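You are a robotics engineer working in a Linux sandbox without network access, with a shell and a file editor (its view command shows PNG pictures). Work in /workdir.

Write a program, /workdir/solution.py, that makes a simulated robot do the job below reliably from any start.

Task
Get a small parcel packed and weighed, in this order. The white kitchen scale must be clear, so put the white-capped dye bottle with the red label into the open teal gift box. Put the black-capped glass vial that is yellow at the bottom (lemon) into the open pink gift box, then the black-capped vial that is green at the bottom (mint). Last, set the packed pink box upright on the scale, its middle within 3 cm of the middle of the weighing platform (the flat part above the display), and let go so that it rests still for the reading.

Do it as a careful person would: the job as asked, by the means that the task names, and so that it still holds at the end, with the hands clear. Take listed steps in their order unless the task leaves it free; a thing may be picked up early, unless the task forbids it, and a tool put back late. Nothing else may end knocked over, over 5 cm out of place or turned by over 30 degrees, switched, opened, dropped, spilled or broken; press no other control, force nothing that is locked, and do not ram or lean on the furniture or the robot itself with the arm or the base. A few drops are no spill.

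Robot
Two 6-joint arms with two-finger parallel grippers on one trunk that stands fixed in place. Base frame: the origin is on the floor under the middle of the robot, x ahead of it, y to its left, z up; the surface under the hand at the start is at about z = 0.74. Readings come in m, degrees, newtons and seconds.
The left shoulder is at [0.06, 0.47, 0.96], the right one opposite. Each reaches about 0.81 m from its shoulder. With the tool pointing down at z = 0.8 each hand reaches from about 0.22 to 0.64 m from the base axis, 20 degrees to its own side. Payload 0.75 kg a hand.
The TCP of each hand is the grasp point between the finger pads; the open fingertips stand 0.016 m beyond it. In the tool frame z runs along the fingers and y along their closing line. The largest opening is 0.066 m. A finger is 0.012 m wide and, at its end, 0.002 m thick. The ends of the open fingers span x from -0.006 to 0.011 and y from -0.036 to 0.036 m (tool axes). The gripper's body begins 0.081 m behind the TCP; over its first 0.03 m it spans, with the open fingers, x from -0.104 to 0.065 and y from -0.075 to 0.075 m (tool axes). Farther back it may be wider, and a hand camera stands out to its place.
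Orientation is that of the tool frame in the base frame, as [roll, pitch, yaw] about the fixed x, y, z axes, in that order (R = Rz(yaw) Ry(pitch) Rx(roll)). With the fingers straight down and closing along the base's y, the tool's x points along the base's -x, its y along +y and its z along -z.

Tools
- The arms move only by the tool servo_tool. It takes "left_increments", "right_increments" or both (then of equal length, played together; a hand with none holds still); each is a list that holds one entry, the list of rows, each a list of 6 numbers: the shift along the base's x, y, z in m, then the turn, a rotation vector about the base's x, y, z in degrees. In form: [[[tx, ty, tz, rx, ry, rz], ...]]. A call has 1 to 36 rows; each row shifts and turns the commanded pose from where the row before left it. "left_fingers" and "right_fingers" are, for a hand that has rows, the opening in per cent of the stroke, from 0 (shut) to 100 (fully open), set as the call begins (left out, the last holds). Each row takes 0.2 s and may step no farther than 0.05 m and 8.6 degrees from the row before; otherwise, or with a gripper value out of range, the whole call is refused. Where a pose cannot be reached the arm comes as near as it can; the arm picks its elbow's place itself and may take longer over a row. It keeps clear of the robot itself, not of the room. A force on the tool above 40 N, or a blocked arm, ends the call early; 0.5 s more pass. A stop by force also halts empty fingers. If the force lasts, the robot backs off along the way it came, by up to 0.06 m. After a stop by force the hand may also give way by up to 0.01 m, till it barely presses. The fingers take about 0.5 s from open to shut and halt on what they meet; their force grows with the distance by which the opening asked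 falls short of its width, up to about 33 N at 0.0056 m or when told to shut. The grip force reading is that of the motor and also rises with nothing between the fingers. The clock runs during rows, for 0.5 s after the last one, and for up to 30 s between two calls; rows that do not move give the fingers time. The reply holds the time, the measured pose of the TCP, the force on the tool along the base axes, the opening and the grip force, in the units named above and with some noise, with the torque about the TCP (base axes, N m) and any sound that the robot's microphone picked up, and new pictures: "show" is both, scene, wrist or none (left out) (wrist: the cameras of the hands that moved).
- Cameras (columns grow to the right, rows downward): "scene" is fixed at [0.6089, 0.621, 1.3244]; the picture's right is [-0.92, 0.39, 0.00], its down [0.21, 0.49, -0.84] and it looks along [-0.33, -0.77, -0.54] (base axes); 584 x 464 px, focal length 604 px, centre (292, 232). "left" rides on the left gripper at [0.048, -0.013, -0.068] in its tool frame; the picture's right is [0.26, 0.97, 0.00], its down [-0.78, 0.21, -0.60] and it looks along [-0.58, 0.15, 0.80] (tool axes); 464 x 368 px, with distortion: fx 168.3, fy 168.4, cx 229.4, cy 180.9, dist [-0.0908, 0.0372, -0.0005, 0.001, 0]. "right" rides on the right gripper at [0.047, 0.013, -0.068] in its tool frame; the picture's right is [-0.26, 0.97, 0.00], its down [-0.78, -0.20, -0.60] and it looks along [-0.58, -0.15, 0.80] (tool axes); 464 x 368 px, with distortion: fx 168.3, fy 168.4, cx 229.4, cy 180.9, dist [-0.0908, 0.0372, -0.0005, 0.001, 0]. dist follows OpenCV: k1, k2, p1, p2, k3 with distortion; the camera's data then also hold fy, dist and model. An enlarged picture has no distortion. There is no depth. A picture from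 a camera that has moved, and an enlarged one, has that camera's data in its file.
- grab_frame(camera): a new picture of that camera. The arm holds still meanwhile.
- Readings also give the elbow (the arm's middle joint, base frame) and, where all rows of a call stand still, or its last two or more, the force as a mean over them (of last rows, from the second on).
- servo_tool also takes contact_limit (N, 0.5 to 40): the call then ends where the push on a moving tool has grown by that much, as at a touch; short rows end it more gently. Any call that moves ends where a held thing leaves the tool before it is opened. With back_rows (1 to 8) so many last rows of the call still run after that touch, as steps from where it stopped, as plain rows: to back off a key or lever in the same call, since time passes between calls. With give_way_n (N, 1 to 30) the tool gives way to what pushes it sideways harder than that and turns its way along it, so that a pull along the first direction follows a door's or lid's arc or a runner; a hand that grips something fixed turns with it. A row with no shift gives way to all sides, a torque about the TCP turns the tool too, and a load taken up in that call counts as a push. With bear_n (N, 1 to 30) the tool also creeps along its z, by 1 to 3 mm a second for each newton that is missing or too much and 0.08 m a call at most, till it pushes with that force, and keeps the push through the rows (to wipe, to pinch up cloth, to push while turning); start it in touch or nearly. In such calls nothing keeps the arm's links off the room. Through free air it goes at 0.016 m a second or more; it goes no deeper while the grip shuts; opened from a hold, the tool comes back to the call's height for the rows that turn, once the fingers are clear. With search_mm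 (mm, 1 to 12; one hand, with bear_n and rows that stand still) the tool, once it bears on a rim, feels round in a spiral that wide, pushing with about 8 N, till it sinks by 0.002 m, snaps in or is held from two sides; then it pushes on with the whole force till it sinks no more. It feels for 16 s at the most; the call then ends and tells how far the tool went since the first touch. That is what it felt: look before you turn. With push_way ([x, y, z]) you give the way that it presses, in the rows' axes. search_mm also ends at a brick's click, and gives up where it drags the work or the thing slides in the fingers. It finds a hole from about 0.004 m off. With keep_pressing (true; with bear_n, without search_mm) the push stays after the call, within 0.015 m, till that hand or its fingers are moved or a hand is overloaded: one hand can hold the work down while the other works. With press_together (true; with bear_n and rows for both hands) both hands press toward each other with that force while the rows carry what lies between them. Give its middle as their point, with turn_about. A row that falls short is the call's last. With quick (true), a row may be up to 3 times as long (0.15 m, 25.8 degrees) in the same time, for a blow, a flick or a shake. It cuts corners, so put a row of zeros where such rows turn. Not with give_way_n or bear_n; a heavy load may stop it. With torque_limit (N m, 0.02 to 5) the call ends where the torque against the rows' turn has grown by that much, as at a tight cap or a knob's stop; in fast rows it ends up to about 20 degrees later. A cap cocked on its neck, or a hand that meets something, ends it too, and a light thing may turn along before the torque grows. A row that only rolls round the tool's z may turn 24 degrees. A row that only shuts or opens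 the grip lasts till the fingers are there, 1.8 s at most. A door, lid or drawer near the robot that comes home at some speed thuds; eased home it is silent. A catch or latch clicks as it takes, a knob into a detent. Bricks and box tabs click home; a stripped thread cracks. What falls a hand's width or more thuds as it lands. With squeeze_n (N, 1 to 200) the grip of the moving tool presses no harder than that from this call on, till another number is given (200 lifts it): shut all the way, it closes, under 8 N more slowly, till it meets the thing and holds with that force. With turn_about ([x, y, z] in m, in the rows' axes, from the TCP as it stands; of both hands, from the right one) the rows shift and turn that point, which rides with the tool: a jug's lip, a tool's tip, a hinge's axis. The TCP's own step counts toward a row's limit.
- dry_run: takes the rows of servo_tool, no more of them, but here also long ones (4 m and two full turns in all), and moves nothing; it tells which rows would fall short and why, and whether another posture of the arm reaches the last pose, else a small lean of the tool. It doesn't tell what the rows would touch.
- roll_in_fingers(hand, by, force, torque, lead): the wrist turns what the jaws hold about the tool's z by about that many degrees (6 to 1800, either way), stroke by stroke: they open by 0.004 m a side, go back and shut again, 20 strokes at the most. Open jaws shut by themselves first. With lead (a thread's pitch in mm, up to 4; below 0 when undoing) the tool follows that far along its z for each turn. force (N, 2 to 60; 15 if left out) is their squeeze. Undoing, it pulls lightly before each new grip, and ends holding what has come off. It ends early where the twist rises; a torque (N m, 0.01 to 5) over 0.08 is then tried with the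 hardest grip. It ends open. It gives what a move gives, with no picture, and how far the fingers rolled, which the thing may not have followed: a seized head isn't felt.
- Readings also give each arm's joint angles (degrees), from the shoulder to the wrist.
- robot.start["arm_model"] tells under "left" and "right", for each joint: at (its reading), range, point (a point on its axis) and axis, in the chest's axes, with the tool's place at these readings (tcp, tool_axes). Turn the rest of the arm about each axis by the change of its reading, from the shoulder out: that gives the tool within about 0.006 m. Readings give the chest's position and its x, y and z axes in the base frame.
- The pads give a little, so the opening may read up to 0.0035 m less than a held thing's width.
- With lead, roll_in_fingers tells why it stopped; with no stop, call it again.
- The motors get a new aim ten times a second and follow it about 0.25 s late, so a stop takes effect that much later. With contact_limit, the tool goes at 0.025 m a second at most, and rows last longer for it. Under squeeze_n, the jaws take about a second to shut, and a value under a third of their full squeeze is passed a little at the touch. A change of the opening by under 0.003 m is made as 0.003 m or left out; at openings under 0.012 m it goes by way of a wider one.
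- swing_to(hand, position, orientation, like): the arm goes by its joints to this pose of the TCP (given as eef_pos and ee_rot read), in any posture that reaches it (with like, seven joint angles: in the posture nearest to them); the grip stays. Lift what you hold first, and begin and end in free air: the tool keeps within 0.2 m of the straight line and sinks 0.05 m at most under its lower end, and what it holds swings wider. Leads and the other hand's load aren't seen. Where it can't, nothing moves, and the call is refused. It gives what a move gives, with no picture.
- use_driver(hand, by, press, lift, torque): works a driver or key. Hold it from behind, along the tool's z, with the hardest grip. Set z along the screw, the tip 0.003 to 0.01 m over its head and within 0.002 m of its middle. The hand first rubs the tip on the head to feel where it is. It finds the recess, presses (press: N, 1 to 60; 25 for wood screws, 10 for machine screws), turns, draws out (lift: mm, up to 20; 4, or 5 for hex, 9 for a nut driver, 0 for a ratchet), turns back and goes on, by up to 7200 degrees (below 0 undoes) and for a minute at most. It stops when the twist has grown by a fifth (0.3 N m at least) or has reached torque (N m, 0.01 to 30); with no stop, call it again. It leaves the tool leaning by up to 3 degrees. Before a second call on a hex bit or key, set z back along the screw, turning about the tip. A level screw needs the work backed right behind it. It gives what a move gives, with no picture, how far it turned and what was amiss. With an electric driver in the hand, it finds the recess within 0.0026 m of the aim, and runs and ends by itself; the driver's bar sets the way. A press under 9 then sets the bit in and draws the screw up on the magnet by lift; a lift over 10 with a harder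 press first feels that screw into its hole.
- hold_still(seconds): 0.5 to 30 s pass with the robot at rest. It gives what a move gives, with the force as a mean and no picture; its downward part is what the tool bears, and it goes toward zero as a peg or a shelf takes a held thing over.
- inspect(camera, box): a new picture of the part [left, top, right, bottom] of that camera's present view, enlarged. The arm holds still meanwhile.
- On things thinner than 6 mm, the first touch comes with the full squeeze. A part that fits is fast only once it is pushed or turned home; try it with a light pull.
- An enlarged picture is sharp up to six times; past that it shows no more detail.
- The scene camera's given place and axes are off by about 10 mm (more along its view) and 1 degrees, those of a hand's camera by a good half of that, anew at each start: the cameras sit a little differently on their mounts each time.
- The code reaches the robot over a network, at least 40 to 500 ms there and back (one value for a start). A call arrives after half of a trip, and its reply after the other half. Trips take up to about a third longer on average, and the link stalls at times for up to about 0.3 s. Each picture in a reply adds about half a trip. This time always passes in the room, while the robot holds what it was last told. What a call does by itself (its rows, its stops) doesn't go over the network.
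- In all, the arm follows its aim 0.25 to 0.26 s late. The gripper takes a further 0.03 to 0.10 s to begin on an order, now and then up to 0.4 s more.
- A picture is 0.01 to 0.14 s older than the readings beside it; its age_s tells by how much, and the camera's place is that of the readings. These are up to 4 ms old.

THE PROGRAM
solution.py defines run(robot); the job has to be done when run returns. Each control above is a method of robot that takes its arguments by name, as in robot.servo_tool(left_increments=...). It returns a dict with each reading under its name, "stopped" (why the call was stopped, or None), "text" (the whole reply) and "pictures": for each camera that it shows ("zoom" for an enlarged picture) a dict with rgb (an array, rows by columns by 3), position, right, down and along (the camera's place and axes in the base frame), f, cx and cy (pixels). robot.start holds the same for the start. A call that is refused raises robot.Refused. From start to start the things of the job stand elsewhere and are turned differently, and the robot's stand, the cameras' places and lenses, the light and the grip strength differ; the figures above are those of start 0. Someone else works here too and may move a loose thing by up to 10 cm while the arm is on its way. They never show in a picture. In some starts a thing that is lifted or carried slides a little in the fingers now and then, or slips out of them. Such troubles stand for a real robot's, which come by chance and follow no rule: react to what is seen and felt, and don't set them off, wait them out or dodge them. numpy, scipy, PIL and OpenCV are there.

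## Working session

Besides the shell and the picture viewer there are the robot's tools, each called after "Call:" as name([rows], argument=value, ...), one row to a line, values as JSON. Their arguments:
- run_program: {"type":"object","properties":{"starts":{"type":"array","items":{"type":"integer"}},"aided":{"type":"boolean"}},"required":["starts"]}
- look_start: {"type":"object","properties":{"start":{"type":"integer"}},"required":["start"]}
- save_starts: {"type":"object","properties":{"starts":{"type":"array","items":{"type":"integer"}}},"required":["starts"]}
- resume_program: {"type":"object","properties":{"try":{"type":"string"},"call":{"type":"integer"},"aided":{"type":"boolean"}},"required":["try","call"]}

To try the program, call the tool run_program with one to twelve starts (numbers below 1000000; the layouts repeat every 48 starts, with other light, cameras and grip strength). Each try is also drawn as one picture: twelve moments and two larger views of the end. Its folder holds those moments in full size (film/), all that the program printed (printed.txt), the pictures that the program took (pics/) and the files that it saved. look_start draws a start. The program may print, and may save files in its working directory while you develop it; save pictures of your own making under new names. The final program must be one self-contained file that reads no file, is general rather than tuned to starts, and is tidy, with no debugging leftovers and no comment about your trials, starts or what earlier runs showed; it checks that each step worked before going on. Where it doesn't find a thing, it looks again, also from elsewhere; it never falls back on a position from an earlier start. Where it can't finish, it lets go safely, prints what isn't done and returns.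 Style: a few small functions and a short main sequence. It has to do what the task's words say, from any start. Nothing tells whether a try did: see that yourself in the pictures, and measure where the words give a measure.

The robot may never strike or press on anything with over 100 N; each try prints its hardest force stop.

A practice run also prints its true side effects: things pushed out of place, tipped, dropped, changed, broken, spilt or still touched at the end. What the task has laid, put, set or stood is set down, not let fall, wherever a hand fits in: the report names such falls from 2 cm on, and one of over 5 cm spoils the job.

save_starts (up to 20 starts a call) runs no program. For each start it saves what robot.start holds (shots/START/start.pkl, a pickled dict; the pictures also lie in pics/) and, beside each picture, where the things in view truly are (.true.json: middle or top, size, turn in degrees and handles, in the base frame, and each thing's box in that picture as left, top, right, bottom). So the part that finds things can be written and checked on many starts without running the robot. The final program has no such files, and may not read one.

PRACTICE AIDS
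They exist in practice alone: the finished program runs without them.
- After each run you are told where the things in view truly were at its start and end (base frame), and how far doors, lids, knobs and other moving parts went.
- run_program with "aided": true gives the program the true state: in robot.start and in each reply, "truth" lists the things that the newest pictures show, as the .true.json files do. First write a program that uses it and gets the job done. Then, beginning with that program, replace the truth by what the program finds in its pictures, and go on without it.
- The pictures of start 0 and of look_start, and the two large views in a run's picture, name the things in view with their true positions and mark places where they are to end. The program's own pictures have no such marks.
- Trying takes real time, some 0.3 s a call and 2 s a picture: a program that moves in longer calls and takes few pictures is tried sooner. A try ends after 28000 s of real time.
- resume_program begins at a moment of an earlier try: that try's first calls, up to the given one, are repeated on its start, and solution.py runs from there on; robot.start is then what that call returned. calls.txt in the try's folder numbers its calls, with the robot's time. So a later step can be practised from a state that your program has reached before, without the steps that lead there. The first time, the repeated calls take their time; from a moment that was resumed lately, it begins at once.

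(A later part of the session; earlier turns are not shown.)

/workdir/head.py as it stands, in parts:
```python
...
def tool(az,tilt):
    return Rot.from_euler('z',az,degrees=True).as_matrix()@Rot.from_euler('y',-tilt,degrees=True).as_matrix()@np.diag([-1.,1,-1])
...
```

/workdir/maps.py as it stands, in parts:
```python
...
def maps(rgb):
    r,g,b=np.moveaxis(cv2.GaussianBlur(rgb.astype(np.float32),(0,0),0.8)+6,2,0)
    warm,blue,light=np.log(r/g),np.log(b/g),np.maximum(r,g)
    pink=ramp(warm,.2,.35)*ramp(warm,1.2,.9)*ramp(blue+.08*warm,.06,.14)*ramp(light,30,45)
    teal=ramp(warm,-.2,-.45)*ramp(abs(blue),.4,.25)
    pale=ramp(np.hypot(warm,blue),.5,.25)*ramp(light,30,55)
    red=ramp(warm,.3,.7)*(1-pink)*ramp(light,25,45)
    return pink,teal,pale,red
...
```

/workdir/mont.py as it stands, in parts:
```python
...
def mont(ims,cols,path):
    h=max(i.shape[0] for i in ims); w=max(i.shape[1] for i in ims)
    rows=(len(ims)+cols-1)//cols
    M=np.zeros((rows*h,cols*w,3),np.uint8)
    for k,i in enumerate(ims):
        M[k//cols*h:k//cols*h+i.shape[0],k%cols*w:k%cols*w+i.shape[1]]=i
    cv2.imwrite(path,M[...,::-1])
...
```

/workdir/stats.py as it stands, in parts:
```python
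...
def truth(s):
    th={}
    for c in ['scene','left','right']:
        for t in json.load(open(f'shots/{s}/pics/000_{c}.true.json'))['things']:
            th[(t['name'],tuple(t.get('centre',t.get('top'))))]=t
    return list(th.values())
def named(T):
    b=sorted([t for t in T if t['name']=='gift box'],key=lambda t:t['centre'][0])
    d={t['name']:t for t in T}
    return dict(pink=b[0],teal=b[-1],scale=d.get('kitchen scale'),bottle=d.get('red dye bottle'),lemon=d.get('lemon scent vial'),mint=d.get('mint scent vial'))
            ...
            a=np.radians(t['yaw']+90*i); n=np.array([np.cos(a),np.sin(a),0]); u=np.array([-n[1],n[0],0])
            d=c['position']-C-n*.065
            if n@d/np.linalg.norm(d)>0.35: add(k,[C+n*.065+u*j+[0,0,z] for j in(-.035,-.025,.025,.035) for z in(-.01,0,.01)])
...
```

View /workdir/v/s.png

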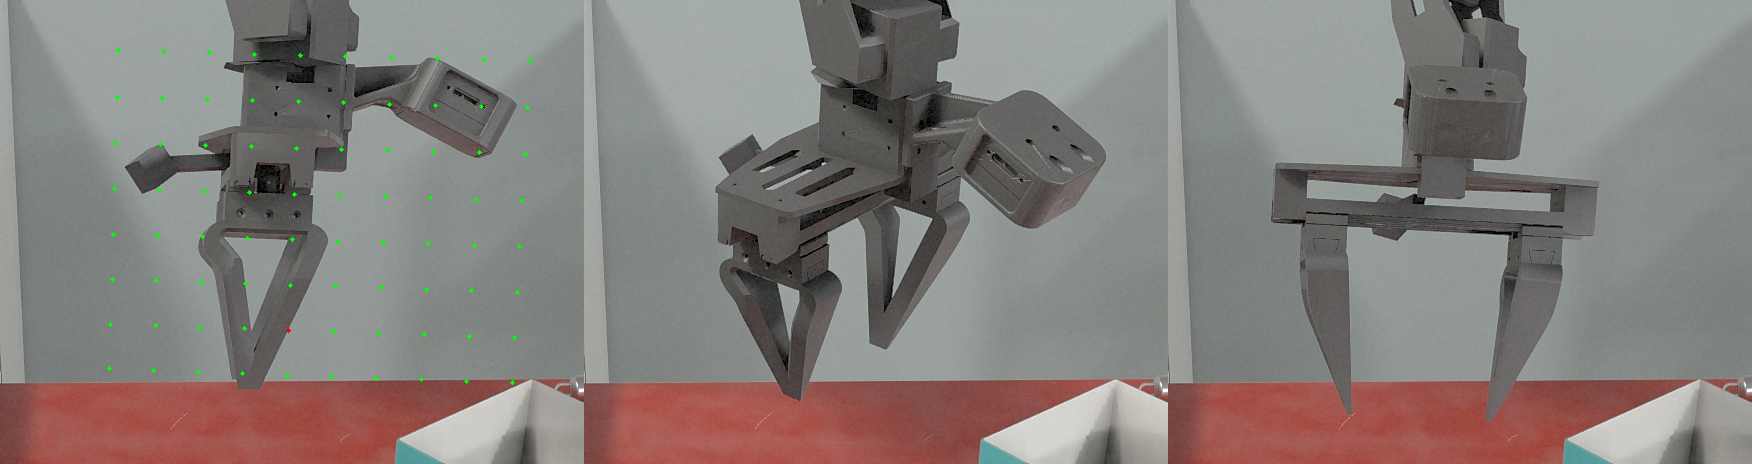

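View /workdir/v/w.png

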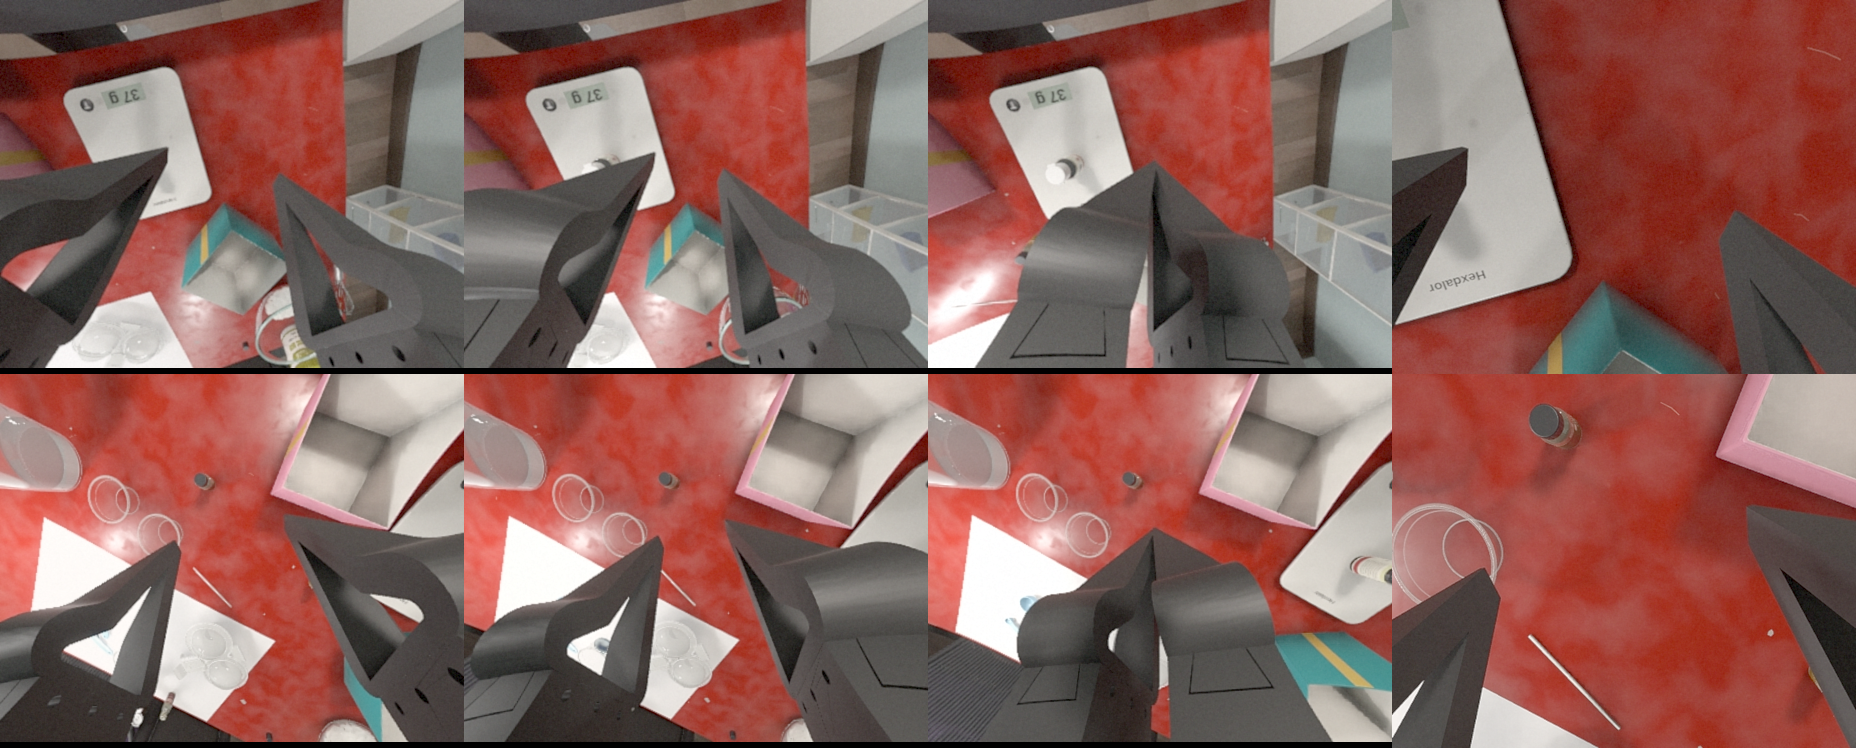

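```bash
cd /workdir; cat > vis.py <<'E'
from dataclasses import dataclass, replace
import cv2
import numpy as np
from scipy.spatial.transform import Rotation

TABLE = 0.74
UP = np.array([0.0, 0.0, 1.0])
BOX_HALF, BOX_HEIGHT = 0.0655, 0.097
SCALE_HALF, SCALE_HEIGHT = np.array([0.11, 0.085]), 0.018
PINK, TEAL, PALE, WHITE, DARK, GLASS, STRIPE, ANY = range(8)


def turn(axis, degrees):
    return Rotation.from_rotvec(np.multiply(axis, degrees), degrees=True).as_matrix()


def unit(v):
    return v / (np.linalg.norm(v, axis=-1, keepdims=True) + 1e-12)


def ramp(v, zero, one):
    return np.clip((v - zero) / (one - zero), 0, 1)


@dataclass
class Pose:
    p: np.ndarray
    R: np.ndarray

    def out(self, points):
        return np.asarray(points) @ self.R.T + self.p

    def into(self, points):
        return (np.asarray(points) - self.p) @ self.R

    def __mul__(self, other):
        return Pose(self.out(other.p), self.R @ other.R)

    def inverse(self):
        return Pose(-self.p @ self.R, self.R.T)


class View:
    """A picture, its camera, and a map for each kind of surface."""

    def __init__(self, picture, shift=0.0):
        self.picture = picture
        self.eye = picture["position"] + shift
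        self.axes = np.array([picture["right"], picture["down"], picture["along"]])
        rgb = cv2.GaussianBlur(picture["rgb"].astype(np.float32), (0, 0), 0.8) + 6
        r, g, b = np.moveaxis(rgb, 2, 0)
        warm, blue, light = np.log(r / g), np.log(b / g), np.maximum(r, g)
        pink = ramp(warm, .2, .35) * ramp(warm, 1.2, .9) * ramp(blue + .08 * warm, .06, .14) * ramp(light, 30, 45)
        teal = ramp(warm, -.2, -.45) * ramp(abs(blue), .4, .25)
        grey = ramp(np.hypot(warm, blue), .5, .25)
        self.tone = np.sqrt(rgb)
        self.maps = np.stack([pink - teal, teal - pink, grey * ramp(light, 25, 45), grey * ramp(light, 60, 100),
                              -1.5 * np.log(light), -1.5 * np.log(np.maximum(r - .8 * g, 0) + 12), 2.5 * warm, 0 * r], -1)
        self.clear = np.zeros(r.shape, np.uint8)
        self.clear[2:-2, 2:-2] = 1

    def project(self, points):
        c = self.picture
        q = (np.asarray(points) - self.eye) @ self.axes.T
        x, y = np.moveaxis(np.clip(q[..., :2] / np.maximum(q[..., 2:], 1e-4), -4, 4), -1, 0)
        if "dist" in c:
            k1, k2, p1, p2, _ = c["dist"]
            rr = x * x + y * y
            k = 1 + rr * (k1 + rr * k2)
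            x, y = x * k + 2 * p1 * x * y + p2 * (rr + 2 * x * x), y * k + p1 * (rr + 2 * y * y) + 2 * p2 * x * y
        return np.stack([c["cx"] + c["f"] * x, c["cy"] + c.get("fy", c["f"]) * y], -1) - 0.5

    def pixels_per_metre(self, point):
        return self.picture["f"] / max((point - self.eye) @ self.axes[2], 0.6 * np.linalg.norm(point - self.eye))

    def index(self, uv):
        h, w = self.clear.shape
        return np.clip(uv[..., 1] + .5, 0, h - 1).astype(int), np.clip(uv[..., 0] + .5, 0, w - 1).astype(int)

    def across(self, a, b):
        """Middles of projected segments, and unit normals toward the surface that they bound."""
        a, b = self.project(a), self.project(b)
        t = unit(b - a)
        return (a + b) / 2, np.stack([t[..., 1], -t[..., 0]], -1)

    def contrast(self, uv, step, kind):
        """How much more a surface shows just inside than just outside, and whether both places can be seen."""
        inner, outer = self.index(uv + step), self.index(uv - step)
        seen = self.clear[inner] & self.clear[outer]
        return np.clip(self.maps[inner + (kind,)] - self.maps[outer + (kind,)], -1, 1) * seen, seen


def line(a, b, kind, n=8):
    return path(np.linspace(a, b, n + 1), kind)


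def path(points, kind):
    """Segments along the points; seen from the camera, the surface `kind` lies on their left."""
    return np.c_[points[:-1], points[1:], np.full(len(points) - 1, kind)]


def box_outline(colour):
    def outline(eye):
        corners = BOX_HALF * np.array([[1, -1, 0], [1, 1, 0], [-1, 1, 0], [-1, -1, 0]])
        facing = np.array([eye[0], eye[1], -eye[0], -eye[1]]) > BOX_HALF + 0.06 * (eye[2] - BOX_HEIGHT)
        top, parts = BOX_HEIGHT * UP, []
        for i in range(4):
            a, b = corners[i], corners[(i + 1) % 4]
            parts.append(line(a + top, b + top, PALE, 14))
            if facing[i]:
                parts += [line(b + top, a + top, colour, 6), line(a, b, colour, 6)]
                if not facing[i - 1]:
                    parts.append(line(a + top, a, colour, 6))
                if not facing[(i + 1) % 4]:
                    parts.append(line(b, b + top, colour, 6))
        return np.vstack(parts)
    return outline


def scale_outline(eye):
    x, y, z, c = *SCALE_HALF, SCALE_HEIGHT, 0.015
    sides = [([x, c - y, z], [x, y - c, z]), ([x - c, y, z], [c - x, y, z]),
             ([-x, y - c, z], [-x, c - y, z]), ([c - x, -y, z], [x - c, -y, z])]
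    return np.vstack([line(a, b, WHITE, 16) for a, b in sides])


def round_outline(sides, near_arcs, far_arcs):
    """The outline of a thing that is round about its z axis."""
    def outline(eye):
        toward = np.arctan2(eye[1], eye[0])
        away = max(np.hypot(eye[0], eye[1]), 1e-6)

        def ring(r, h, angles):
            angles = toward + np.asarray(angles, float)
            return np.c_[r * np.cos(angles), r * np.sin(angles), np.full(len(angles), h)]

        parts = []
        for r, low, high, kind, n in sides:
            if away > 1.5 * r:
                edge = np.arccos(r / away)
                parts += [line(ring(r, low, [edge])[0], ring(r, high, [edge])[0], kind, n),
                          line(ring(r, high, [-edge])[0], ring(r, low, [-edge])[0], kind, n)]
        for r, h, kind, above in near_arcs:
            parts.append(path(ring(r, h, np.linspace(-1.2, 1.2, 9) * (1 if above else -1)), kind))
        for r, h, kind in far_arcs:
            parts.append(path(ring(r, h, np.pi + np.linspace(-1.5, 1.5, 13)), kind))
        return np.vstack(parts)
    return outline


def search(view, outline, centre, radius, step, turns, margin):
    """Scores of the outline on a level grid round centre; returns (score, pose), best first."""
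    found, tile = [], min(0.06, radius)
    ticks = np.arange(-tile, tile + 1e-9, step)
    offsets = np.stack(np.meshgrid(ticks, ticks, [0.0]), -1).reshape(-1, 3)
    n = int(np.ceil((radius - tile) / (2 * tile) - 1e-6))
    for i, j in np.ndindex(2 * n + 1, 2 * n + 1):
        middle = centre + 2 * tile * np.array([i - n, j - n, 0])
        best = (-1, None)
        for R in turns:
            edges = outline((view.eye - middle) @ R)
            places = (middle + offsets)[:, None]
            uv, normal = view.across(places + edges[:, :3] @ R.T, places + edges[:, 3:6] @ R.T)
            width = max(margin * view.pixels_per_metre(middle), 1.5)
            contrast, seen = view.contrast(uv, normal * width, edges[:, 6].astype(int))
            score = contrast.sum(1) / (0.5 * seen.sum(1) + 0.5 * len(edges))
            k = score.argmax()
            if score[k] > best[0]:
                best = (score[k], Pose(places[k, 0], R))
        found.append(best)
    return sorted(found, key=lambda f: -f[0])


def find_edges(view, edges, pose, reach, width):
    """For each segment: the nearest fitting edge in the picture, its normal, its strength, and whether it's in view."""
    uv, normal = view.across(pose.out(edges[:, :3]), pose.out(edges[:, 3:6]))
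    offsets = np.linspace(-reach, reach, 2 * int(2 * reach) + 1)
    probe = (uv[:, None] + offsets[:, None] * normal[:, None]).astype(np.float32)
    kind = edges[:, 6:].astype(int)
    fits, seen = view.contrast(probe, normal[:, None] * width, kind)
    fits = np.where(kind == ANY, seen, fits)
    inner, outer = (cv2.remap(view.tone, (probe + s * normal[:, None]).astype(np.float32), None, cv2.INTER_LINEAR) for s in (1, -1))
    sharp = np.linalg.norm(inner - outer, axis=2)
    best = (sharp * ramp(fits, 0.1, 0.5) * (1 - 0.5 * (offsets / reach) ** 2)).argmax(1)
    rows = np.arange(len(edges))
    strength = ramp(sharp[rows, best], 0.25, 0.8) * ramp(fits[rows, best], 0.15, 0.5)
    return probe[rows, best], normal, strength, seen[:, len(offsets) // 2]


@dataclass
class Fit:
    pose: Pose
    match: float
    seen: float
    spread: np.ndarray


def refine(view, outline, start, slack, reach, width, prior=None):
    """Moves a pose till its outline lies on the picture's edges. slack: how far it may shift (m) and turn (degrees)."""
    prior = prior or start
    slack = np.asarray(slack, float)

    def moved(x):
        return Pose(prior.p + x[:3] * slack[:3], turn(x[3:], slack[3:]) @ prior.R)

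    def pixels(x, edges):
        pose = moved(x)
        return view.across(pose.out(edges[:, :3]), pose.out(edges[:, 3:6]))[0]

    x = np.r_[start.p - prior.p, Rotation.from_matrix(start.R @ prior.R.T).as_rotvec(degrees=True)] / slack
    scale = view.pixels_per_metre(start.p)
    width = max(width * scale, 2.0)
    for span in np.geomspace(max(reach * scale, 3.0), 2.5, 6):
        edges = outline(moved(x).into(view.eye))
        target, normal, strength, seen = find_edges(view, edges, moved(x), span, width)
        for _ in range(3):
            now = pixels(x, edges)
            miss = ((target - now) * normal).sum(1)
            J = np.stack([((pixels(x + 1e-3 * d, edges) - now) * normal).sum(1) / 1e-3 for d in np.eye(6)], 1)
            weight = strength / (1 + (miss / (0.35 * span)) ** 2) ** 2 / (0.6 * span) ** 2
            H = J.T @ (weight[:, None] * J) + np.eye(6)
            x = x + np.linalg.solve(H, J.T @ (weight * miss) - x)
    match = (strength * seen * ramp(abs(miss), 2.0, 1.0)).sum() / max(seen.sum(), 1)
    return Fit(moved(x), match, seen.mean(), np.sqrt(np.diag(np.linalg.inv(H))) * slack)
E
cat > t1.py <<'E'
from stats import *
import vis as V, time
def show(im,view,outline,pose,col=(0,255,0),k=1):
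    e=outline(pose.into(view.eye)); uv,n=view.across(pose.out(e[:,:3]),pose.out(e[:,3:6]))
    for u,m in zip(uv,n):
        if np.abs(u).max()<3000: cv2.line(im,tuple(np.round((u+.5)*k-.5).astype(int)),tuple(np.round((u+.5)*k-.5+2*m).astype(int)),col,1)
def yaw(R): return np.degrees(np.arctan2(R[1,0],R[0,0]))
if __name__=='__main__':
  for s in range(48):
    c=pickle.load(open(f'shots/{s}/start.pkl','rb'))['pictures']['scene']; N=named(truth(s)); v=V.View(c); t0=time.time(); o=f'{s:2d}'
    for k,ol,span in(('pink',V.box_outline(V.PINK),90),('teal',V.box_outline(V.TEAL),90),('scale',V.scale_outline,180)):
        f=V.search(v,ol,np.array([.46,0,.74]),0.3,0.012,[V.turn(V.UP,a) for a in np.arange(0,span,10)],0.008)
        F=V.refine(v,ol,f[0][1],[.03,.03,.012,1,1,20],0.012,0.003)
        e=(F.pose.p-np.r_[N[k]['centre'][:2],.74])*1000
        o+=f' |{k[0]} {f[0][0]:.2f} m{F.match:.2f} s{F.seen:.1f} {e[0]:3.0f} {e[1]:3.0f} {e[2]:3.0f} y{(yaw(F.pose.R)-N[k]["yaw"]+45)%90-45:.0f}'
    print(o,f'{time.time()-t0:.1f}')
E
python3 t1.py
```

```text
 0 |p 0.91 m0.96 s1.0  12   9  12 y0 |t 0.70 m0.82 s0.8   9   5   8 y-0 |s 0.93 m0.99 s1.0  12  11  13 y0 1.2
 1 |p 0.72 m0.89 s1.0   1   6  -6 y-0 |t 0.67 m0.77 s1.0   9  10   4 y-2 |s 0.86 m0.91 s1.0  10  13   0 y-1 1.2
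 2 |p 0.76 m0.94 s1.0  -8 -10 -15 y1 |t 0.78 m0.97 s1.0 -14  -4 -18 y1 |s 0.97 m0.95 s1.0  -2 -13  -6 y1 1.1
 3 |p 0.65 m0.81 s1.0 -14 -12  14 y1 |t 0.90 m0.97 s1.0 -17  -6  11 y1 |s 0.76 m0.71 s1.0 -14 -16  20 y1 1.2
 4 |p 0.77 m0.92 s1.0  -9  13  12 y1 |t 0.92 m0.97 s1.0 -13  20  12 y0 |s 0.84 m0.95 s1.0  -8   6  20 y-0 1.2
 5 |p 0.74 m0.90 s1.0 -16  14   7 y-2 |t 0.92 m0.98 s1.0 -10  12   3 y-1 |s 0.93 m1.00 s1.0   0   5  14 y-1 1.2
 6 |p 0.71 m0.72 s1.0  -5 -14   8 y-1 |t 0.96 m0.98 s1.0  -7 -10  -3 y-0 |s 0.80 m0.78 s1.0  -5 -17   4 y-0 1.2
 7 |p 0.63 m0.95 s1.0  18  -6  -1 y-1 |t 0.78 m0.86 s1.0  19  -5  -4 y-1 |s 0.75 m0.87 s1.0  24 -10   3 y-0 1.2
 8 |p 0.83 m0.84 s1.0   5   7  -2 y-0 |t 0.89 m0.96 s1.0   7   8  -4 y-0 |s 0.78 m0.91 s1.0  11   0   3 y-1 1.2
 9 |p 0.71 m0.72 s1.0  -8   6  -3 y-0 |t 0.76 m0.83 s1.0  -8   8 -10 y-0 |s 0.77 m0.76 s1.0  -7  -2  -1 y-0 1.2
10 |p 0.88 m0.97 s1.0   6   7  10 y-0 |t 0.57 m0.77 s0.7   6   4   7 y-1 |s 1.00 m1.00 s1.0  10  11  14 y-0 1.2
11 |p 0.65 m0.72 s1.0   9 -17  -9 y1 |t 0.75 m0.89 s1.0   6 -19  -8 y1 |s 0.71 m0.67 s1.0   8 -28  -4 y1 1.2
12 |p 0.81 m0.77 s1.0   1  -7   5 y-0 |t 0.87 m0.90 s1.0   5  -8   2 y-0 |s 0.97 m0.96 s1.0  11 -16  11 y-0 1.2
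13 |p 0.64 m0.85 s1.0  35  -6 -16 y-1 |t 0.84 m0.90 s1.0  32  -4 -19 y-0 |s 0.87 m0.91 s1.0  39 -11 -13 y-0 1.2
14 |p 0.64 m0.73 s1.0 -15  -8   3 y1 |t 0.79 m0.90 s1.0 -23   3 -10 y2 |s 0.74 m0.78 s1.0 -20  -6  -7 y1 1.2
15 |p 0.81 m0.88 s1.0  15  -8  15 y1 |t 0.57 m0.91 s0.7  10   0  16 y2 |s 0.67 m0.97 s1.0  15  -3  19 y1 1.2
16 |p 0.75 m0.91 s1.0  21  14 -16 y-0 |t 0.84 m0.84 s1.0  20  14  -8 y1 |s 0.81 m0.81 s1.0  25   8  -6 y0 1.2
17 |p 0.74 m0.81 s1.0   2  19   5 y1 |t 0.80 m0.87 s0.8   5  22  13 y0 |s 0.87 m0.83 s1.0   5  24  15 y0 1.2
18 |p 0.82 m0.96 s1.0   7  -0   3 y0 |t 0.73 m0.90 s1.0  11  -1   7 y0 |s 0.99 m1.00 s1.0  13  -7  12 y-0 1.2
19 |p 0.75 m0.79 s1.0   5  -5  -1 y-0 |t 0.71 m0.94 s1.0   5  -4  -1 y-0 |s 0.85 m0.83 s1.0   8 -11   4 y-0 1.2
20 |p 0.86 m0.94 s1.0  -7   3  -5 y-1 |t 0.82 m0.91 s1.0  -5   5  -1 y-1 |s 1.00 m0.99 s1.0  -4  12   2 y-0 1.2
21 |p 0.84 m0.90 s1.0  -3   8   8 y-0 |t 0.54 m0.65 s0.7  -4   6   7 y1 |s 0.79 m0.93 s1.0   0   9  11 y-1 1.2
22 |p 0.79 m0.86 s1.0   1  14  -4 y0 |t 0.91 m0.99 s1.0   4   7   1 y-0 |s 1.00 m1.00 s1.0   6   5   5 y-0 1.2
23 |p 0.82 m0.89 s1.0 -10 -11   2 y1 |t 0.81 m0.85 s1.0  -9  -8  -1 y-1 |s 0.94 m0.97 s1.0  -2 -24  10 y0 1.2
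24 |p 0.81 m0.94 s1.0  -4  23  -9 y-0 |t 0.96 m0.98 s1.0  -4  19  -2 y-0 |s 0.84 m0.84 s1.0  -1  14   1 y-0 1.2
25 |p 0.87 m0.95 s1.0  -2  -3 -12 y-0 |t 0.58 m0.76 s0.8  -5  -5 -11 y0 |s 0.88 m1.00 s1.0  -0  -2 -10 y-0 1.2
26 |p 0.90 m0.91 s1.0   7 -15  12 y1 |t 0.86 m0.88 s1.0   5 -10   8 y1 |s 0.96 m0.96 s1.0   4  -9  14 y1 1.2
27 |p 0.74 m0.77 s1.0   9  -0   3 y-1 |t 0.93 m0.98 s1.0  12   1   5 y-1 |s 0.66 m0.67 s1.0  13  -3   7 y-1 1.2
28 |p 0.69 m0.85 s1.0  -3   5  -3 y0 |t 0.86 m1.00 s1.0  -8   8  -1 y1 |s 1.00 m1.00 s1.0  -3  -1   5 y1 1.2
29 |p 0.81 m0.93 s1.0   5   9   2 y-1 |t 0.93 m0.98 s1.0   9   5   3 y-0 |s 1.00 m1.00 s1.0  13   3  10 y-0 1.2
30 |p 0.61 m0.77 s1.0   2   3  -0 y1 |t 0.73 m0.85 s1.0   3   4  -4 y-0 |s 0.87 m0.88 s1.0   9  -8   8 y-0 1.2
31 |p 0.86 m0.90 s1.0  14 -14   1 y1 |t 0.56 m0.67 s1.0  11 -21 -10 y1 |s 1.00 m1.00 s1.0  10 -15  -0 y1 1.3
32 |p 0.84 m0.86 s1.0  11   5  -0 y1 |t 0.57 m0.83 s0.6   7   5   1 y1 |s 0.80 m0.93 s1.0   9   5  -0 y0 1.2
33 |p 0.73 m0.88 s1.0   9 -17 -14 y0 |t 0.91 m1.00 s1.0   5 -16 -17 y0 |s 1.00 m0.97 s1.0  11 -28  -9 y0 1.2
34 |p 0.68 m0.76 s1.0  -4   7  12 y1 |t 0.93 m0.97 s1.0  -4   7   7 y-1 |s 0.65 m0.49 s0.7 374 -216   1 y-0 1.2
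35 |p 0.91 m0.95 s1.0  -6  -8  -1 y0 |t 0.97 m0.97 s1.0 -12  -1  -3 y1 |s 0.76 m0.76 s1.0  -9 -10  -1 y1 1.2
36 |p 0.69 m0.79 s1.0   6 -19  13 y1 |t 0.50 m0.76 s0.9  -1 -15   3 y2 |s 0.89 m1.00 s1.0   5 -20  12 y1 1.2
37 |p 0.72 m0.86 s1.0  12  11   7 y0 |t 0.34 m0.43 s0.7   6   7  -1 y-1 |s 0.79 m0.77 s1.0   7   9   2 y-0 1.2
38 |p 0.66 m0.75 s1.0  -4  -4  -2 y-1 |t 0.40 m0.56 s0.8  -6  -3  -3 y1 |s 0.80 m0.77 s1.0   1  -1   2 y-0 1.2
39 |p 0.71 m0.74 s1.0  23  -7   2 y1 |t 0.87 m0.91 s1.0  18  -0  -0 y1 |s 0.56 m0.47 s1.0 175  97  -3 y-10 1.2
40 |p 0.91 m0.95 s1.0  -8  12 -16 y-1 |t 0.74 m0.90 s1.0  -2   8 -12 y-1 |s 0.99 m1.00 s1.0   2   4  -3 y-1 1.1
41 |p 0.76 m0.92 s1.0 -19  -5  -1 y-1 |t 0.68 m0.74 s1.0 -17 -12  -4 y-1 |s 1.00 m1.00 s1.0  -9   2   8 y-1 1.2
42 |p 0.55 m0.77 s1.0  17 -10  -7 y-2 |t 0.70 m0.80 s1.0  16 -11 -13 y-1 |s 0.82 m0.82 s1.0  22 -13  -9 y-1 1.2
43 |p 0.92 m0.93 s1.0  -7  -9   8 y1 |t 0.73 m0.96 s1.0  -9  -4   5 y1 |s 0.83 m0.82 s1.0  -8 -11  10 y0 1.2
44 |p 0.75 m0.88 s1.0  -8   3 -12 y0 |t 0.74 m1.00 s0.8 -10  -3 -13 y0 |s 1.00 m1.00 s1.0  -6   4  -7 y0 1.2
45 |p 0.83 m0.88 s1.0  -4 -14  -8 y1 |t 0.72 m0.91 s1.0   2 -15  -5 y0 |s 0.91 m0.91 s1.0   9 -21   0 y0 1.2
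46 |p 0.83 m0.96 s1.0  20  14 -10 y1 |t 0.63 m0.78 s1.0   8   9 -16 y1 |s 0.68 m0.89 s1.0  17  14  -8 y1 1.2
47 |p 0.55 m0.77 s1.0  -7  10 -14 y1 |t 0.64 m0.77 s1.0  -5  -2 -19 y-0 |s 0.91 m0.95 s1.0  -6   2 -16 y-0 1.2
```

```bash
cd /workdir; cat > t2.py <<'E'
from t1 import *
from scipy.optimize import least_squares
def fol(q,gap=.066):
    xa,xb,x1,t0,t1,x2,y2=q/1000; g=gap/2
    def outline(eye):
        parts=[]
        for s in(1,-1):
            P=np.array([[x1,g+t1,-.02],[xa,g+t0,.016],[xa,g,.016],[xb,g,.016],[x2,g+y2,-.03]])*[1,s,1]
            for a,b,n in((0,1,16),(2,3,5),(3,4,16)):
                parts.append(V.line(*(P[[a,b]] if s>0 else P[[b,a]]),V.DARK,n))
        return np.vstack(parts)
    return outline
if __name__=='__main__':
  D=[]
  for s in range(48):
    d=pickle.load(open(f'shots/{s}/start.pkl','rb'))
    for h in('left','right'):
        v=V.View(d['pictures'][h]); T=V.Pose(np.array(d[h+'_eef_pos']),Rot.from_euler('xyz',d[h+'_ee_rot'],degrees=True).as_matrix())
        D.append((v,T))
  q=np.array([6,-6,14,2,16,-23,0.])
  for it in range(5):
    ol=fol(q); Fs=[]; obs=[]
    for v,T in D:
        best=None
        # coarse: search in the tool's xy plane
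        g=np.arange(-.012,.0121,.002); off=np.stack(np.meshgrid(g,g,[-.005,0,.005]),-1).reshape(-1,1,3); e=ol(None)
        uv,n=v.across(T.out(e[:,:3]+off),T.out(e[:,3:6]+off)); c,_=v.contrast(uv,n*3,e[:,6].astype(int)); o=off[c.sum(1).argmax(),0]
        F=V.refine(v,ol,V.Pose(T.out(o),T.R),[.005,.005,.005,.5,.5,.5],0.004,0.001,prior=T); Fs.append(F)
        obs.append(V.find_edges(v,e,F.pose,4,2))
    O=np.array([T.into(F.pose.p) for (v,T),F in zip(D,Fs)])*1000
    print(q.round(1),'match',np.percentile([F.match for F in Fs],[0,10,50]).round(2),'mean',O[::2].mean(0).round(1),O[1::2].mean(0).round(1),'sd',O.std(0).round(1),'spread',(np.mean([F.spread for F in Fs],0)[:3]*1000).round(1))
    def res(z):
        e=fol(z[:7])(None); r=[]
        for i,((v,T),F,(tg,n,st,se)) in enumerate(zip(D,Fs,obs)):
            o=z[7+3*i:10+3*i]/1000; P=V.Pose(T.out(o),F.pose.R)
            r.append(((v.across(P.out(e[:,:3]),P.out(e[:,3:6]))[0]-tg)*n).sum(1)*st*se); r.append(o/.003*.5)
        return np.concatenate(r)
    import scipy.sparse as sp
    m=len(fol(q)(None))+3; S=sp.hstack([np.ones((m*96,7)),sp.block_diag([np.ones((m,3))]*96)])
    q=least_squares(res,np.r_[q,O.ravel()],jac_sparsity=S,loss='soft_l1',max_nfev=15).x[:7]
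  ims=[]
  for i in np.argsort([F.match for F in Fs])[[0,1,2,3,10,30,50,70]]:
    v=D[i][0]; im=cv2.resize((255*(v.picture['rgb']/255)**.6).astype(np.uint8),None,fx=2,fy=2); show(im,v,ol,Fs[i].pose,k=2); ims.append(im[200:520,240:700])
  mont(ims,4,'v/w.png')
E
python3 t2.py
```

```text
[  6.  -6.  14.   2.  16. -23.   0.] match [0.46 0.53 0.59] mean [ 2.4 -0.2 -2. ] [ 3.1  1.1 -2.7] sd [3.8 3.6 2.2] spread [0.4 0.4 1. ]
[  8.4  -0.4  16.2   2.1  16.6 -22.8   3.9] match [0.55 0.7  0.76] mean [-0.6 -0.1 -0.2] [ 0.3  1.  -1.4] sd [4.1 3.6 3.8] spread [0.3 0.3 0.8]
[  8.   -1.   15.7   2.6  17.1 -20.    4.8] match [0.7  0.85 0.94] mean [-0.4  0.1  0. ] [ 0.5  0.8 -1.2] sd [4.3 3.6 4.9] spread [0.2 0.2 0.6]
[  8.   -1.3  15.6   2.9  17.4 -18.1   4.4] match [0.71 0.86 0.97] mean [-0.5  0.1  0.2] [ 0.3  0.8 -0.8] sd [4.4 3.6 5. ] spread [0.2 0.2 0.6]
[  8.   -1.3  15.6   3.   17.6 -17.8   4.4] match [0.73 0.86 0.97] mean [-0.6  0.1  0.2] [ 0.3  0.8 -0.8] sd [4.4 3.6 5. ] spread [0.2 0.2 0.5]
```

View /workdir/v/w.png

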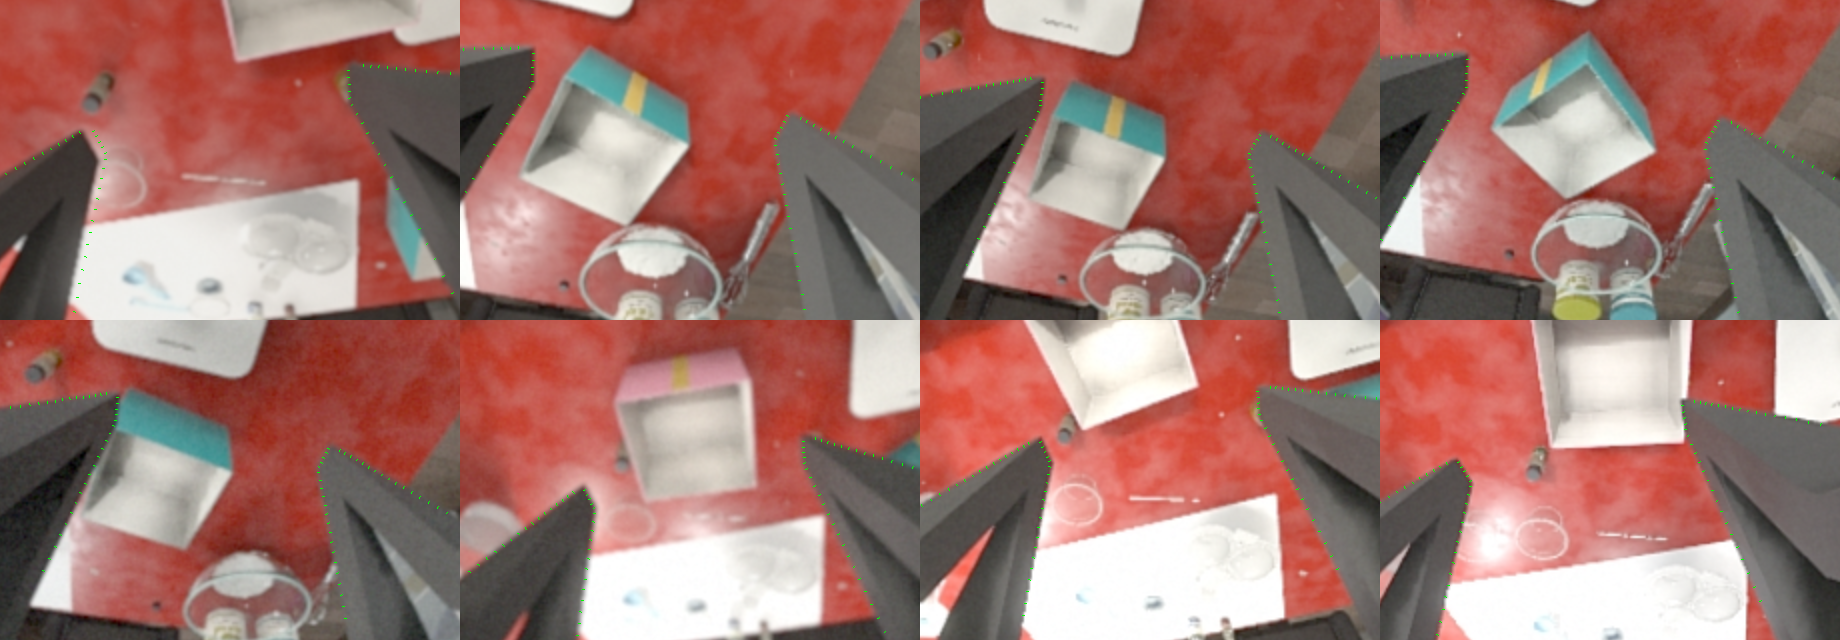

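```bash
cd /workdir; cat >> vis.py <<'E'


FINGER = np.array([[16, -2, 8, 3], [-20, -16, 16, 18], [-32, -21, 18, 21], [-46, -28, 27, 23], [-68, -24, 20, 23]]) / 1000


def finger_corners(gap, side):
    """Corners of a finger's cross-sections in the tool frame, from the tip back."""
    return np.array([[[x, side * (gap / 2 + y), z] for x in (x0, x1) for y in (0, thick)] for z, x0, x1, thick in FINGER])


def finger_outline(gap):
    corners = np.array([[15.6, 17.6, -20], [8, 3, 16], [8, 0, 16], [-1.3, 0, 16], [-17.8, 4.4, -30]]) / 1000 + [0, gap / 2, 0]
    edges = ((0, 1, 16), (2, 3, 6), (3, 4, 16))
    return np.vstack([line(corners[a], corners[b], DARK, n) for a, b, n in edges]
                     + [line(corners[b] * [1, -1, 1], corners[a] * [1, -1, 1], DARK, n) for a, b, n in edges])


def mount_error(view, tool, gap):
    """Where the camera really sits on the tool, less where it is said to, from how the open fingers show."""
    edges = finger_outline(gap)
    ticks = np.arange(-0.015, 0.0151, 0.0015)
    shifts = np.stack(np.meshgrid(ticks, ticks, ticks), -1).reshape(-1, 1, 3)
    uv, normal = view.across(tool.out(edges[:, :3] + shifts), tool.out(edges[:, 3:6] + shifts))
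    score = sum(view.contrast(uv, normal * w, edges[:, 6].astype(int))[0].sum(1) for w in (1.5, 3))
    start = Pose(tool.out(shifts[score.argmax(), 0]), tool.R)
    fit = refine(view, lambda eye: edges, start, [.005, .005, .005, .3, .3, .3], 0.002, 0.001, prior=tool)
    return -tool.into(fit.pose.p), fit.match


def hide(view, points, grow=3):
    """Marks what lies behind the hull of these points as not to be seen."""
    hull = cv2.convexHull(np.clip(view.project(points), -2000, 2000).astype(np.int32))
    cv2.fillConvexPoly(view.clear, hull, 0)
    cv2.polylines(view.clear, [hull], True, 0, 2 * grow)


def hide_fingers(view, tool, gap):
    for side in (1, -1):
        corners = finger_corners(gap, side)
        for a, b in zip(corners, corners[1:]):
            hide(view, tool.out(np.linspace(a, b, 4).reshape(-1, 3)))


vial_outline = round_outline(
    sides=[(.0105, .002, .038, GLASS, 9), (.009, .047, .058, GLASS, 5)],
    near_arcs=[(.0105, .001, GLASS, True), (.009, .0465, DARK, True)], far_arcs=[(.0088, .059, GLASS)])
bottle_outline = round_outline(
    sides=[(.0155, .002, .034, ANY, 8), (.0145, .037, .047, DARK, 4), (.0115, .060, .077, ANY, 5)],
    near_arcs=[(.0155, .001, ANY, True), (.0155, .036, DARK, True), (.0115, .058, DARK, False)], far_arcs=[(.0112, .079, ANY)])
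E
cat > t3.py <<'E'
from t1 import *
import glob
def toolpose(r,h): return V.Pose(np.array(r[h+'_eef_pos']),Rot.from_euler('xyz',r[h+'_ee_rot'],degrees=True).as_matrix())
def tpose(t):
    return V.Pose(np.r_[t['centre'][:2],t['foot_top_z'][0]],V.turn(V.UP,t['yaw']+(90 if t['name']=='kitchen scale' else 0)))
OL=dict(pink=V.box_outline(V.PINK),teal=V.box_outline(V.TEAL),scale=V.scale_outline,lemon=V.vial_outline,mint=V.vial_outline)
def world(N,origin):
    def outline(eye):
        out=[]
        for k,ol in OL.items():
            if N[k] is None: continue
            P=tpose(N[k]); P.p=P.p-origin; e=ol(P.into(eye)); out.append(np.c_[P.out(e[:,:3]),P.out(e[:,3:6]),e[:,6]])
        return np.vstack(out)
    return outline
if __name__=='__main__':
 for run in sys.argv[1:]:
  L=pickle.load(open(f'runs/{run}/log.pkl','rb')); st=L[0][1]; M={}
  for h in('left','right'):
    M[h],m=V.mount_error(V.View(st['pictures'][h]),toolpose(st,h),.066)
  print(run,{h:(m*1000).round(1) for h,m in M.items()}); N0=named(truth(int(run.split('start')[1])))
  for h,r in L:
    if h not in('left','right') or h not in r['pictures']: continue
    T=toolpose(r,h); v=V.View(r['pictures'][h],T.R@M[h]); V.hide_fingers(v,T,r[h+'_finger_gap'])
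    N=dict(N0)
    for t in r['truth']:
        if t['name']=='gift box': N['pink' if t['centre'][0]<.45 else 'teal']=t
    o=T.p-[0,0,.05]; ol=world(N,o); P0=V.Pose(o,np.eye(3))
    F=V.refine(v,ol,P0,[.015]*3+[4]*3,0.0,0.0) if 0 else None
    best=None; rng=np.random.default_rng(0)
    for k in range(6):
        S=V.Pose(o+rng.normal(0,.006,3)*(k>0),V.turn(rng.normal(0,2,3)*(k>0),1))
        F=V.refine(v,ol,S,[.015]*3+[4]*3,0.012,0.001,prior=P0)
        if best is None or F.match>best.match: best=F
    F=best; W=F.pose*P0.inverse()   # true -> read
    Tt=W.inverse()*T; a=np.arctan2(T.p[1]-(.47 if h=='left' else -.47),T.p[0]-.06); A=V.turn(V.UP,np.degrees(a))
    print(h[0],T.p.round(2),np.round(r[h+'_joint angles'])[[1,3,5]],f'm{F.match:.2f} s{F.seen:.2f} d(rad,tan,z)',((Tt.p-T.p)@A*1000).round(0),'rot',(Rot.from_matrix(Tt.R@T.R.T).as_rotvec(degrees=True)@A).round(1),'sp',(F.spread[:3].max()*1000).round(1))
E
python3 t3.py 004_start2 005_start9 | sed 's/  */ /g'
```

```text
004_start2 {'left': array([-3.4, -3.1, 5.6]), 'right': array([-3.4, 5.4, 4.9])}
l [0.25 0.35 1. ] [-24. 125. 80.] m0.79 s0.25 d(rad,tan,z) [5. 1. 1.] rot [ 4. -0.7 -0.2] sp 3.0
l [0.35 0.15 1. ] [14. 82. 84.] m0.97 s0.57 d(rad,tan,z) [ 1. 0. -1.] rot [ 3.5 -1.3 -0.2] sp 1.1
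l [0.35 0.15 0.91] [19. 94. 66.] m0.96 s0.42 d(rad,tan,z) [ 2. -2. -1.] rot [ 3.4 -1.1 -1. ] sp 0.7
l [0.35 0.15 0.89] [ 11. 112. 39.] m0.91 s0.39 d(rad,tan,z) [ 3. -6. 1.] rot [ 2.7 -0.8 -1.5] sp 0.7
l [0.35 0.15 0.9 ] [19. 95. 66.] m0.74 s0.32 d(rad,tan,z) [ 5. -2. -0.] rot [ 3.6 -0.5 -1.4] sp 1.0
l [0.35 0.15 0.9 ] [20. 94. 67.] m0.90 s0.65 d(rad,tan,z) [ 2. -2. -2.] rot [ 3.4 -1.2 -1.2] sp 0.9
l [0.48 0.02 0.9 ] [44. 56. 61.] m0.95 s0.29 d(rad,tan,z) [ 4. -5. -0.] rot [ 3.2 -0.6 -0.5] sp 0.8
l [0.55 0.2 0.9 ] [32. 75. 54.] m0.99 s0.15 d(rad,tan,z) [ 0. -6. 1.] rot [ 3.8 -1.8 -0.9] sp 1.1
l [ 0.35 -0.08 0.92] [44. 50. 66.] m0.96 s0.44 d(rad,tan,z) [ 3. -5. 0.] rot [ 3.4 -1. -0.2] sp 0.4
l [0.35 0.15 0.94] [18. 88. 74.] m0.94 s0.58 d(rad,tan,z) [ 2. -3. -1.] rot [ 4. -1.3 -0.8] sp 0.6
r [ 0.42 -0.23 0.95] [16. 90. 75.] m0.96 s0.29 d(rad,tan,z) [0. 2. 1.] rot [ 2. -2. -0.6] sp 1.6
r [ 0.42 -0.23 0.87] [22. 97. 60.] m1.00 s0.22 d(rad,tan,z) [1. 4. 1.] rot [ 1.1 -1.7 -1.2] sp 0.8
r [ 0.42 -0.23 0.91] [ 9. 110. 43.] m0.92 s0.32 d(rad,tan,z) [0. 2. 2.] rot [ 1.3 -1.9 -1.1] sp 0.9
r [ 0.34 -0.1 0.92] [23. 84. 73.] m0.88 s0.73 d(rad,tan,z) [3. 6. 0.] rot [ 1.1 -1.8 -0.8] sp 0.4
r [ 0.34 -0.1 0.92] [23. 84. 72.] m1.00 s0.18 d(rad,tan,z) [1. 5. 1.] rot [ 2.3 -2.3 -0.4] sp 0.8
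r [0.48 0.02 0.9 ] [53. 38. 70.] m0.87 s0.35 d(rad,tan,z) [2. 5. 4.] rot [ 1.2 -1.5 -0.7] sp 1.5
r [0.35 0.09 0.9 ] [52. 40. 70.] m0.84 s0.51 d(rad,tan,z) [4. 6. 3.] rot [ 1.2 -1.6 -0.7] sp 0.8
005_start9 {'left': array([ 4.5, -2.5, 5.5]), 'right': array([-1.3, -5. , 1.2])}
l [0.36 0.15 1. ] [ 6. 95. 64.] m0.91 s0.57 d(rad,tan,z) [-3. 6. -5.] rot [1.6 2.7 1.9] sp 1.3
l [0.36 0.15 0.92] [ 11. 105. 49.] m0.91 s0.49 d(rad,tan,z) [-3. 6. -4.] rot [1.3 2.8 1.6] sp 1.0
l [0.36 0.15 0.87] [ 15. 109. 40.] m0.94 s0.39 d(rad,tan,z) [-2. 7. -3.] rot [1. 3.3 1.2] sp 1.0
l [0.36 0.15 0.84] [ 19. 111. 35.] m0.91 s0.36 d(rad,tan,z) [-3. 7. -3.] rot [1. 3.3 1.2] sp 0.9
l [0.36 0.15 0.98] [ 8. 96. 63.] m0.90 s0.55 d(rad,tan,z) [-2. 7. -5.] rot [1.5 2.9 1.8] sp 1.2
l [0.36 0.15 0.99] [ 8. 96. 64.] m0.91 s0.55 d(rad,tan,z) [-3. 7. -5.] rot [1.4 2.7 1.8] sp 1.2
l [0.36 0.15 0.99] [ 8. 95. 64.] m0.90 s0.56 d(rad,tan,z) [-3. 7. -5.] rot [1.5 2.8 1.9] sp 1.2
l [0.48 0.02 0.96] [42. 47. 71.] m0.85 s0.64 d(rad,tan,z) [-2. 7. -4.] rot [1. 2.9 2.4] sp 0.6
l [0.48 0.02 0.88] [45. 57. 58.] m0.89 s0.48 d(rad,tan,z) [-2. 6. -4.] rot [0.9 3.1 1.9] sp 0.4
l [0.48 0.02 0.83] [48. 61. 51.] m0.66 s0.29 d(rad,tan,z) [-2. 7. -4.] rot [0.9 2.7 1.8] sp 0.4
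l [0.48 0.02 0.8 ] [50. 62. 48.] m0.78 s0.21 d(rad,tan,z) [-6. 6. -1.] rot [ 1.2 2.2 -0.6] sp 0.7
l [0.48 0.02 0.93] [45. 47. 71.] m0.87 s0.58 d(rad,tan,z) [-2. 6. -5.] rot [1.2 2.8 2.4] sp 0.5
l [0.48 0.02 0.94] [45. 46. 71.] m0.87 s0.59 d(rad,tan,z) [-2. 6. -5.] rot [1.1 2.8 2.3] sp 0.5
l [0.48 0.02 0.94] [44. 46. 72.] m0.84 s0.60 d(rad,tan,z) [-3. 7. -4.] rot [1.1 2.7 2.4] sp 0.5
r [ 0.42 -0.23 0.96] [12. 94. 70.] m0.77 s0.41 d(rad,tan,z) [2. 4. 2.] rot [ 1.2 -2.2 2.7] sp 1.2
r [ 0.42 -0.23 0.89] [ 18. 100. 57.] m0.83 s0.32 d(rad,tan,z) [2. 5. 3.] rot [ 0.5 -2.2 2.4] sp 0.7
r [ 0.42 -0.23 0.84] [ 23. 104. 48.] m0.80 s0.26 d(rad,tan,z) [4. 4. 2.] rot [ 0.7 -0.4 2. ] sp 1.4
r [ 0.42 -0.23 0.81] [ 26. 105. 44.] m0.87 s0.26 d(rad,tan,z) [1. 4. 4.] rot [-0.1 -1.8 1.8] sp 0.9
r [ 0.42 -0.23 0.95] [14. 93. 70.] m0.80 s0.39 d(rad,tan,z) [1. 5. 2.] rot [ 0.9 -2.3 2.7] sp 1.1
r [ 0.42 -0.23 0.95] [14. 92. 70.] m0.79 s0.40 d(rad,tan,z) [2. 4. 2.] rot [ 1.2 -2.2 2.7] sp 1.1
r [ 0.42 -0.23 0.95] [14. 93. 70.] m0.81 s0.40 d(rad,tan,z) [1. 5. 2.] rot [ 0.8 -2.4 2.7] sp 1.1
```

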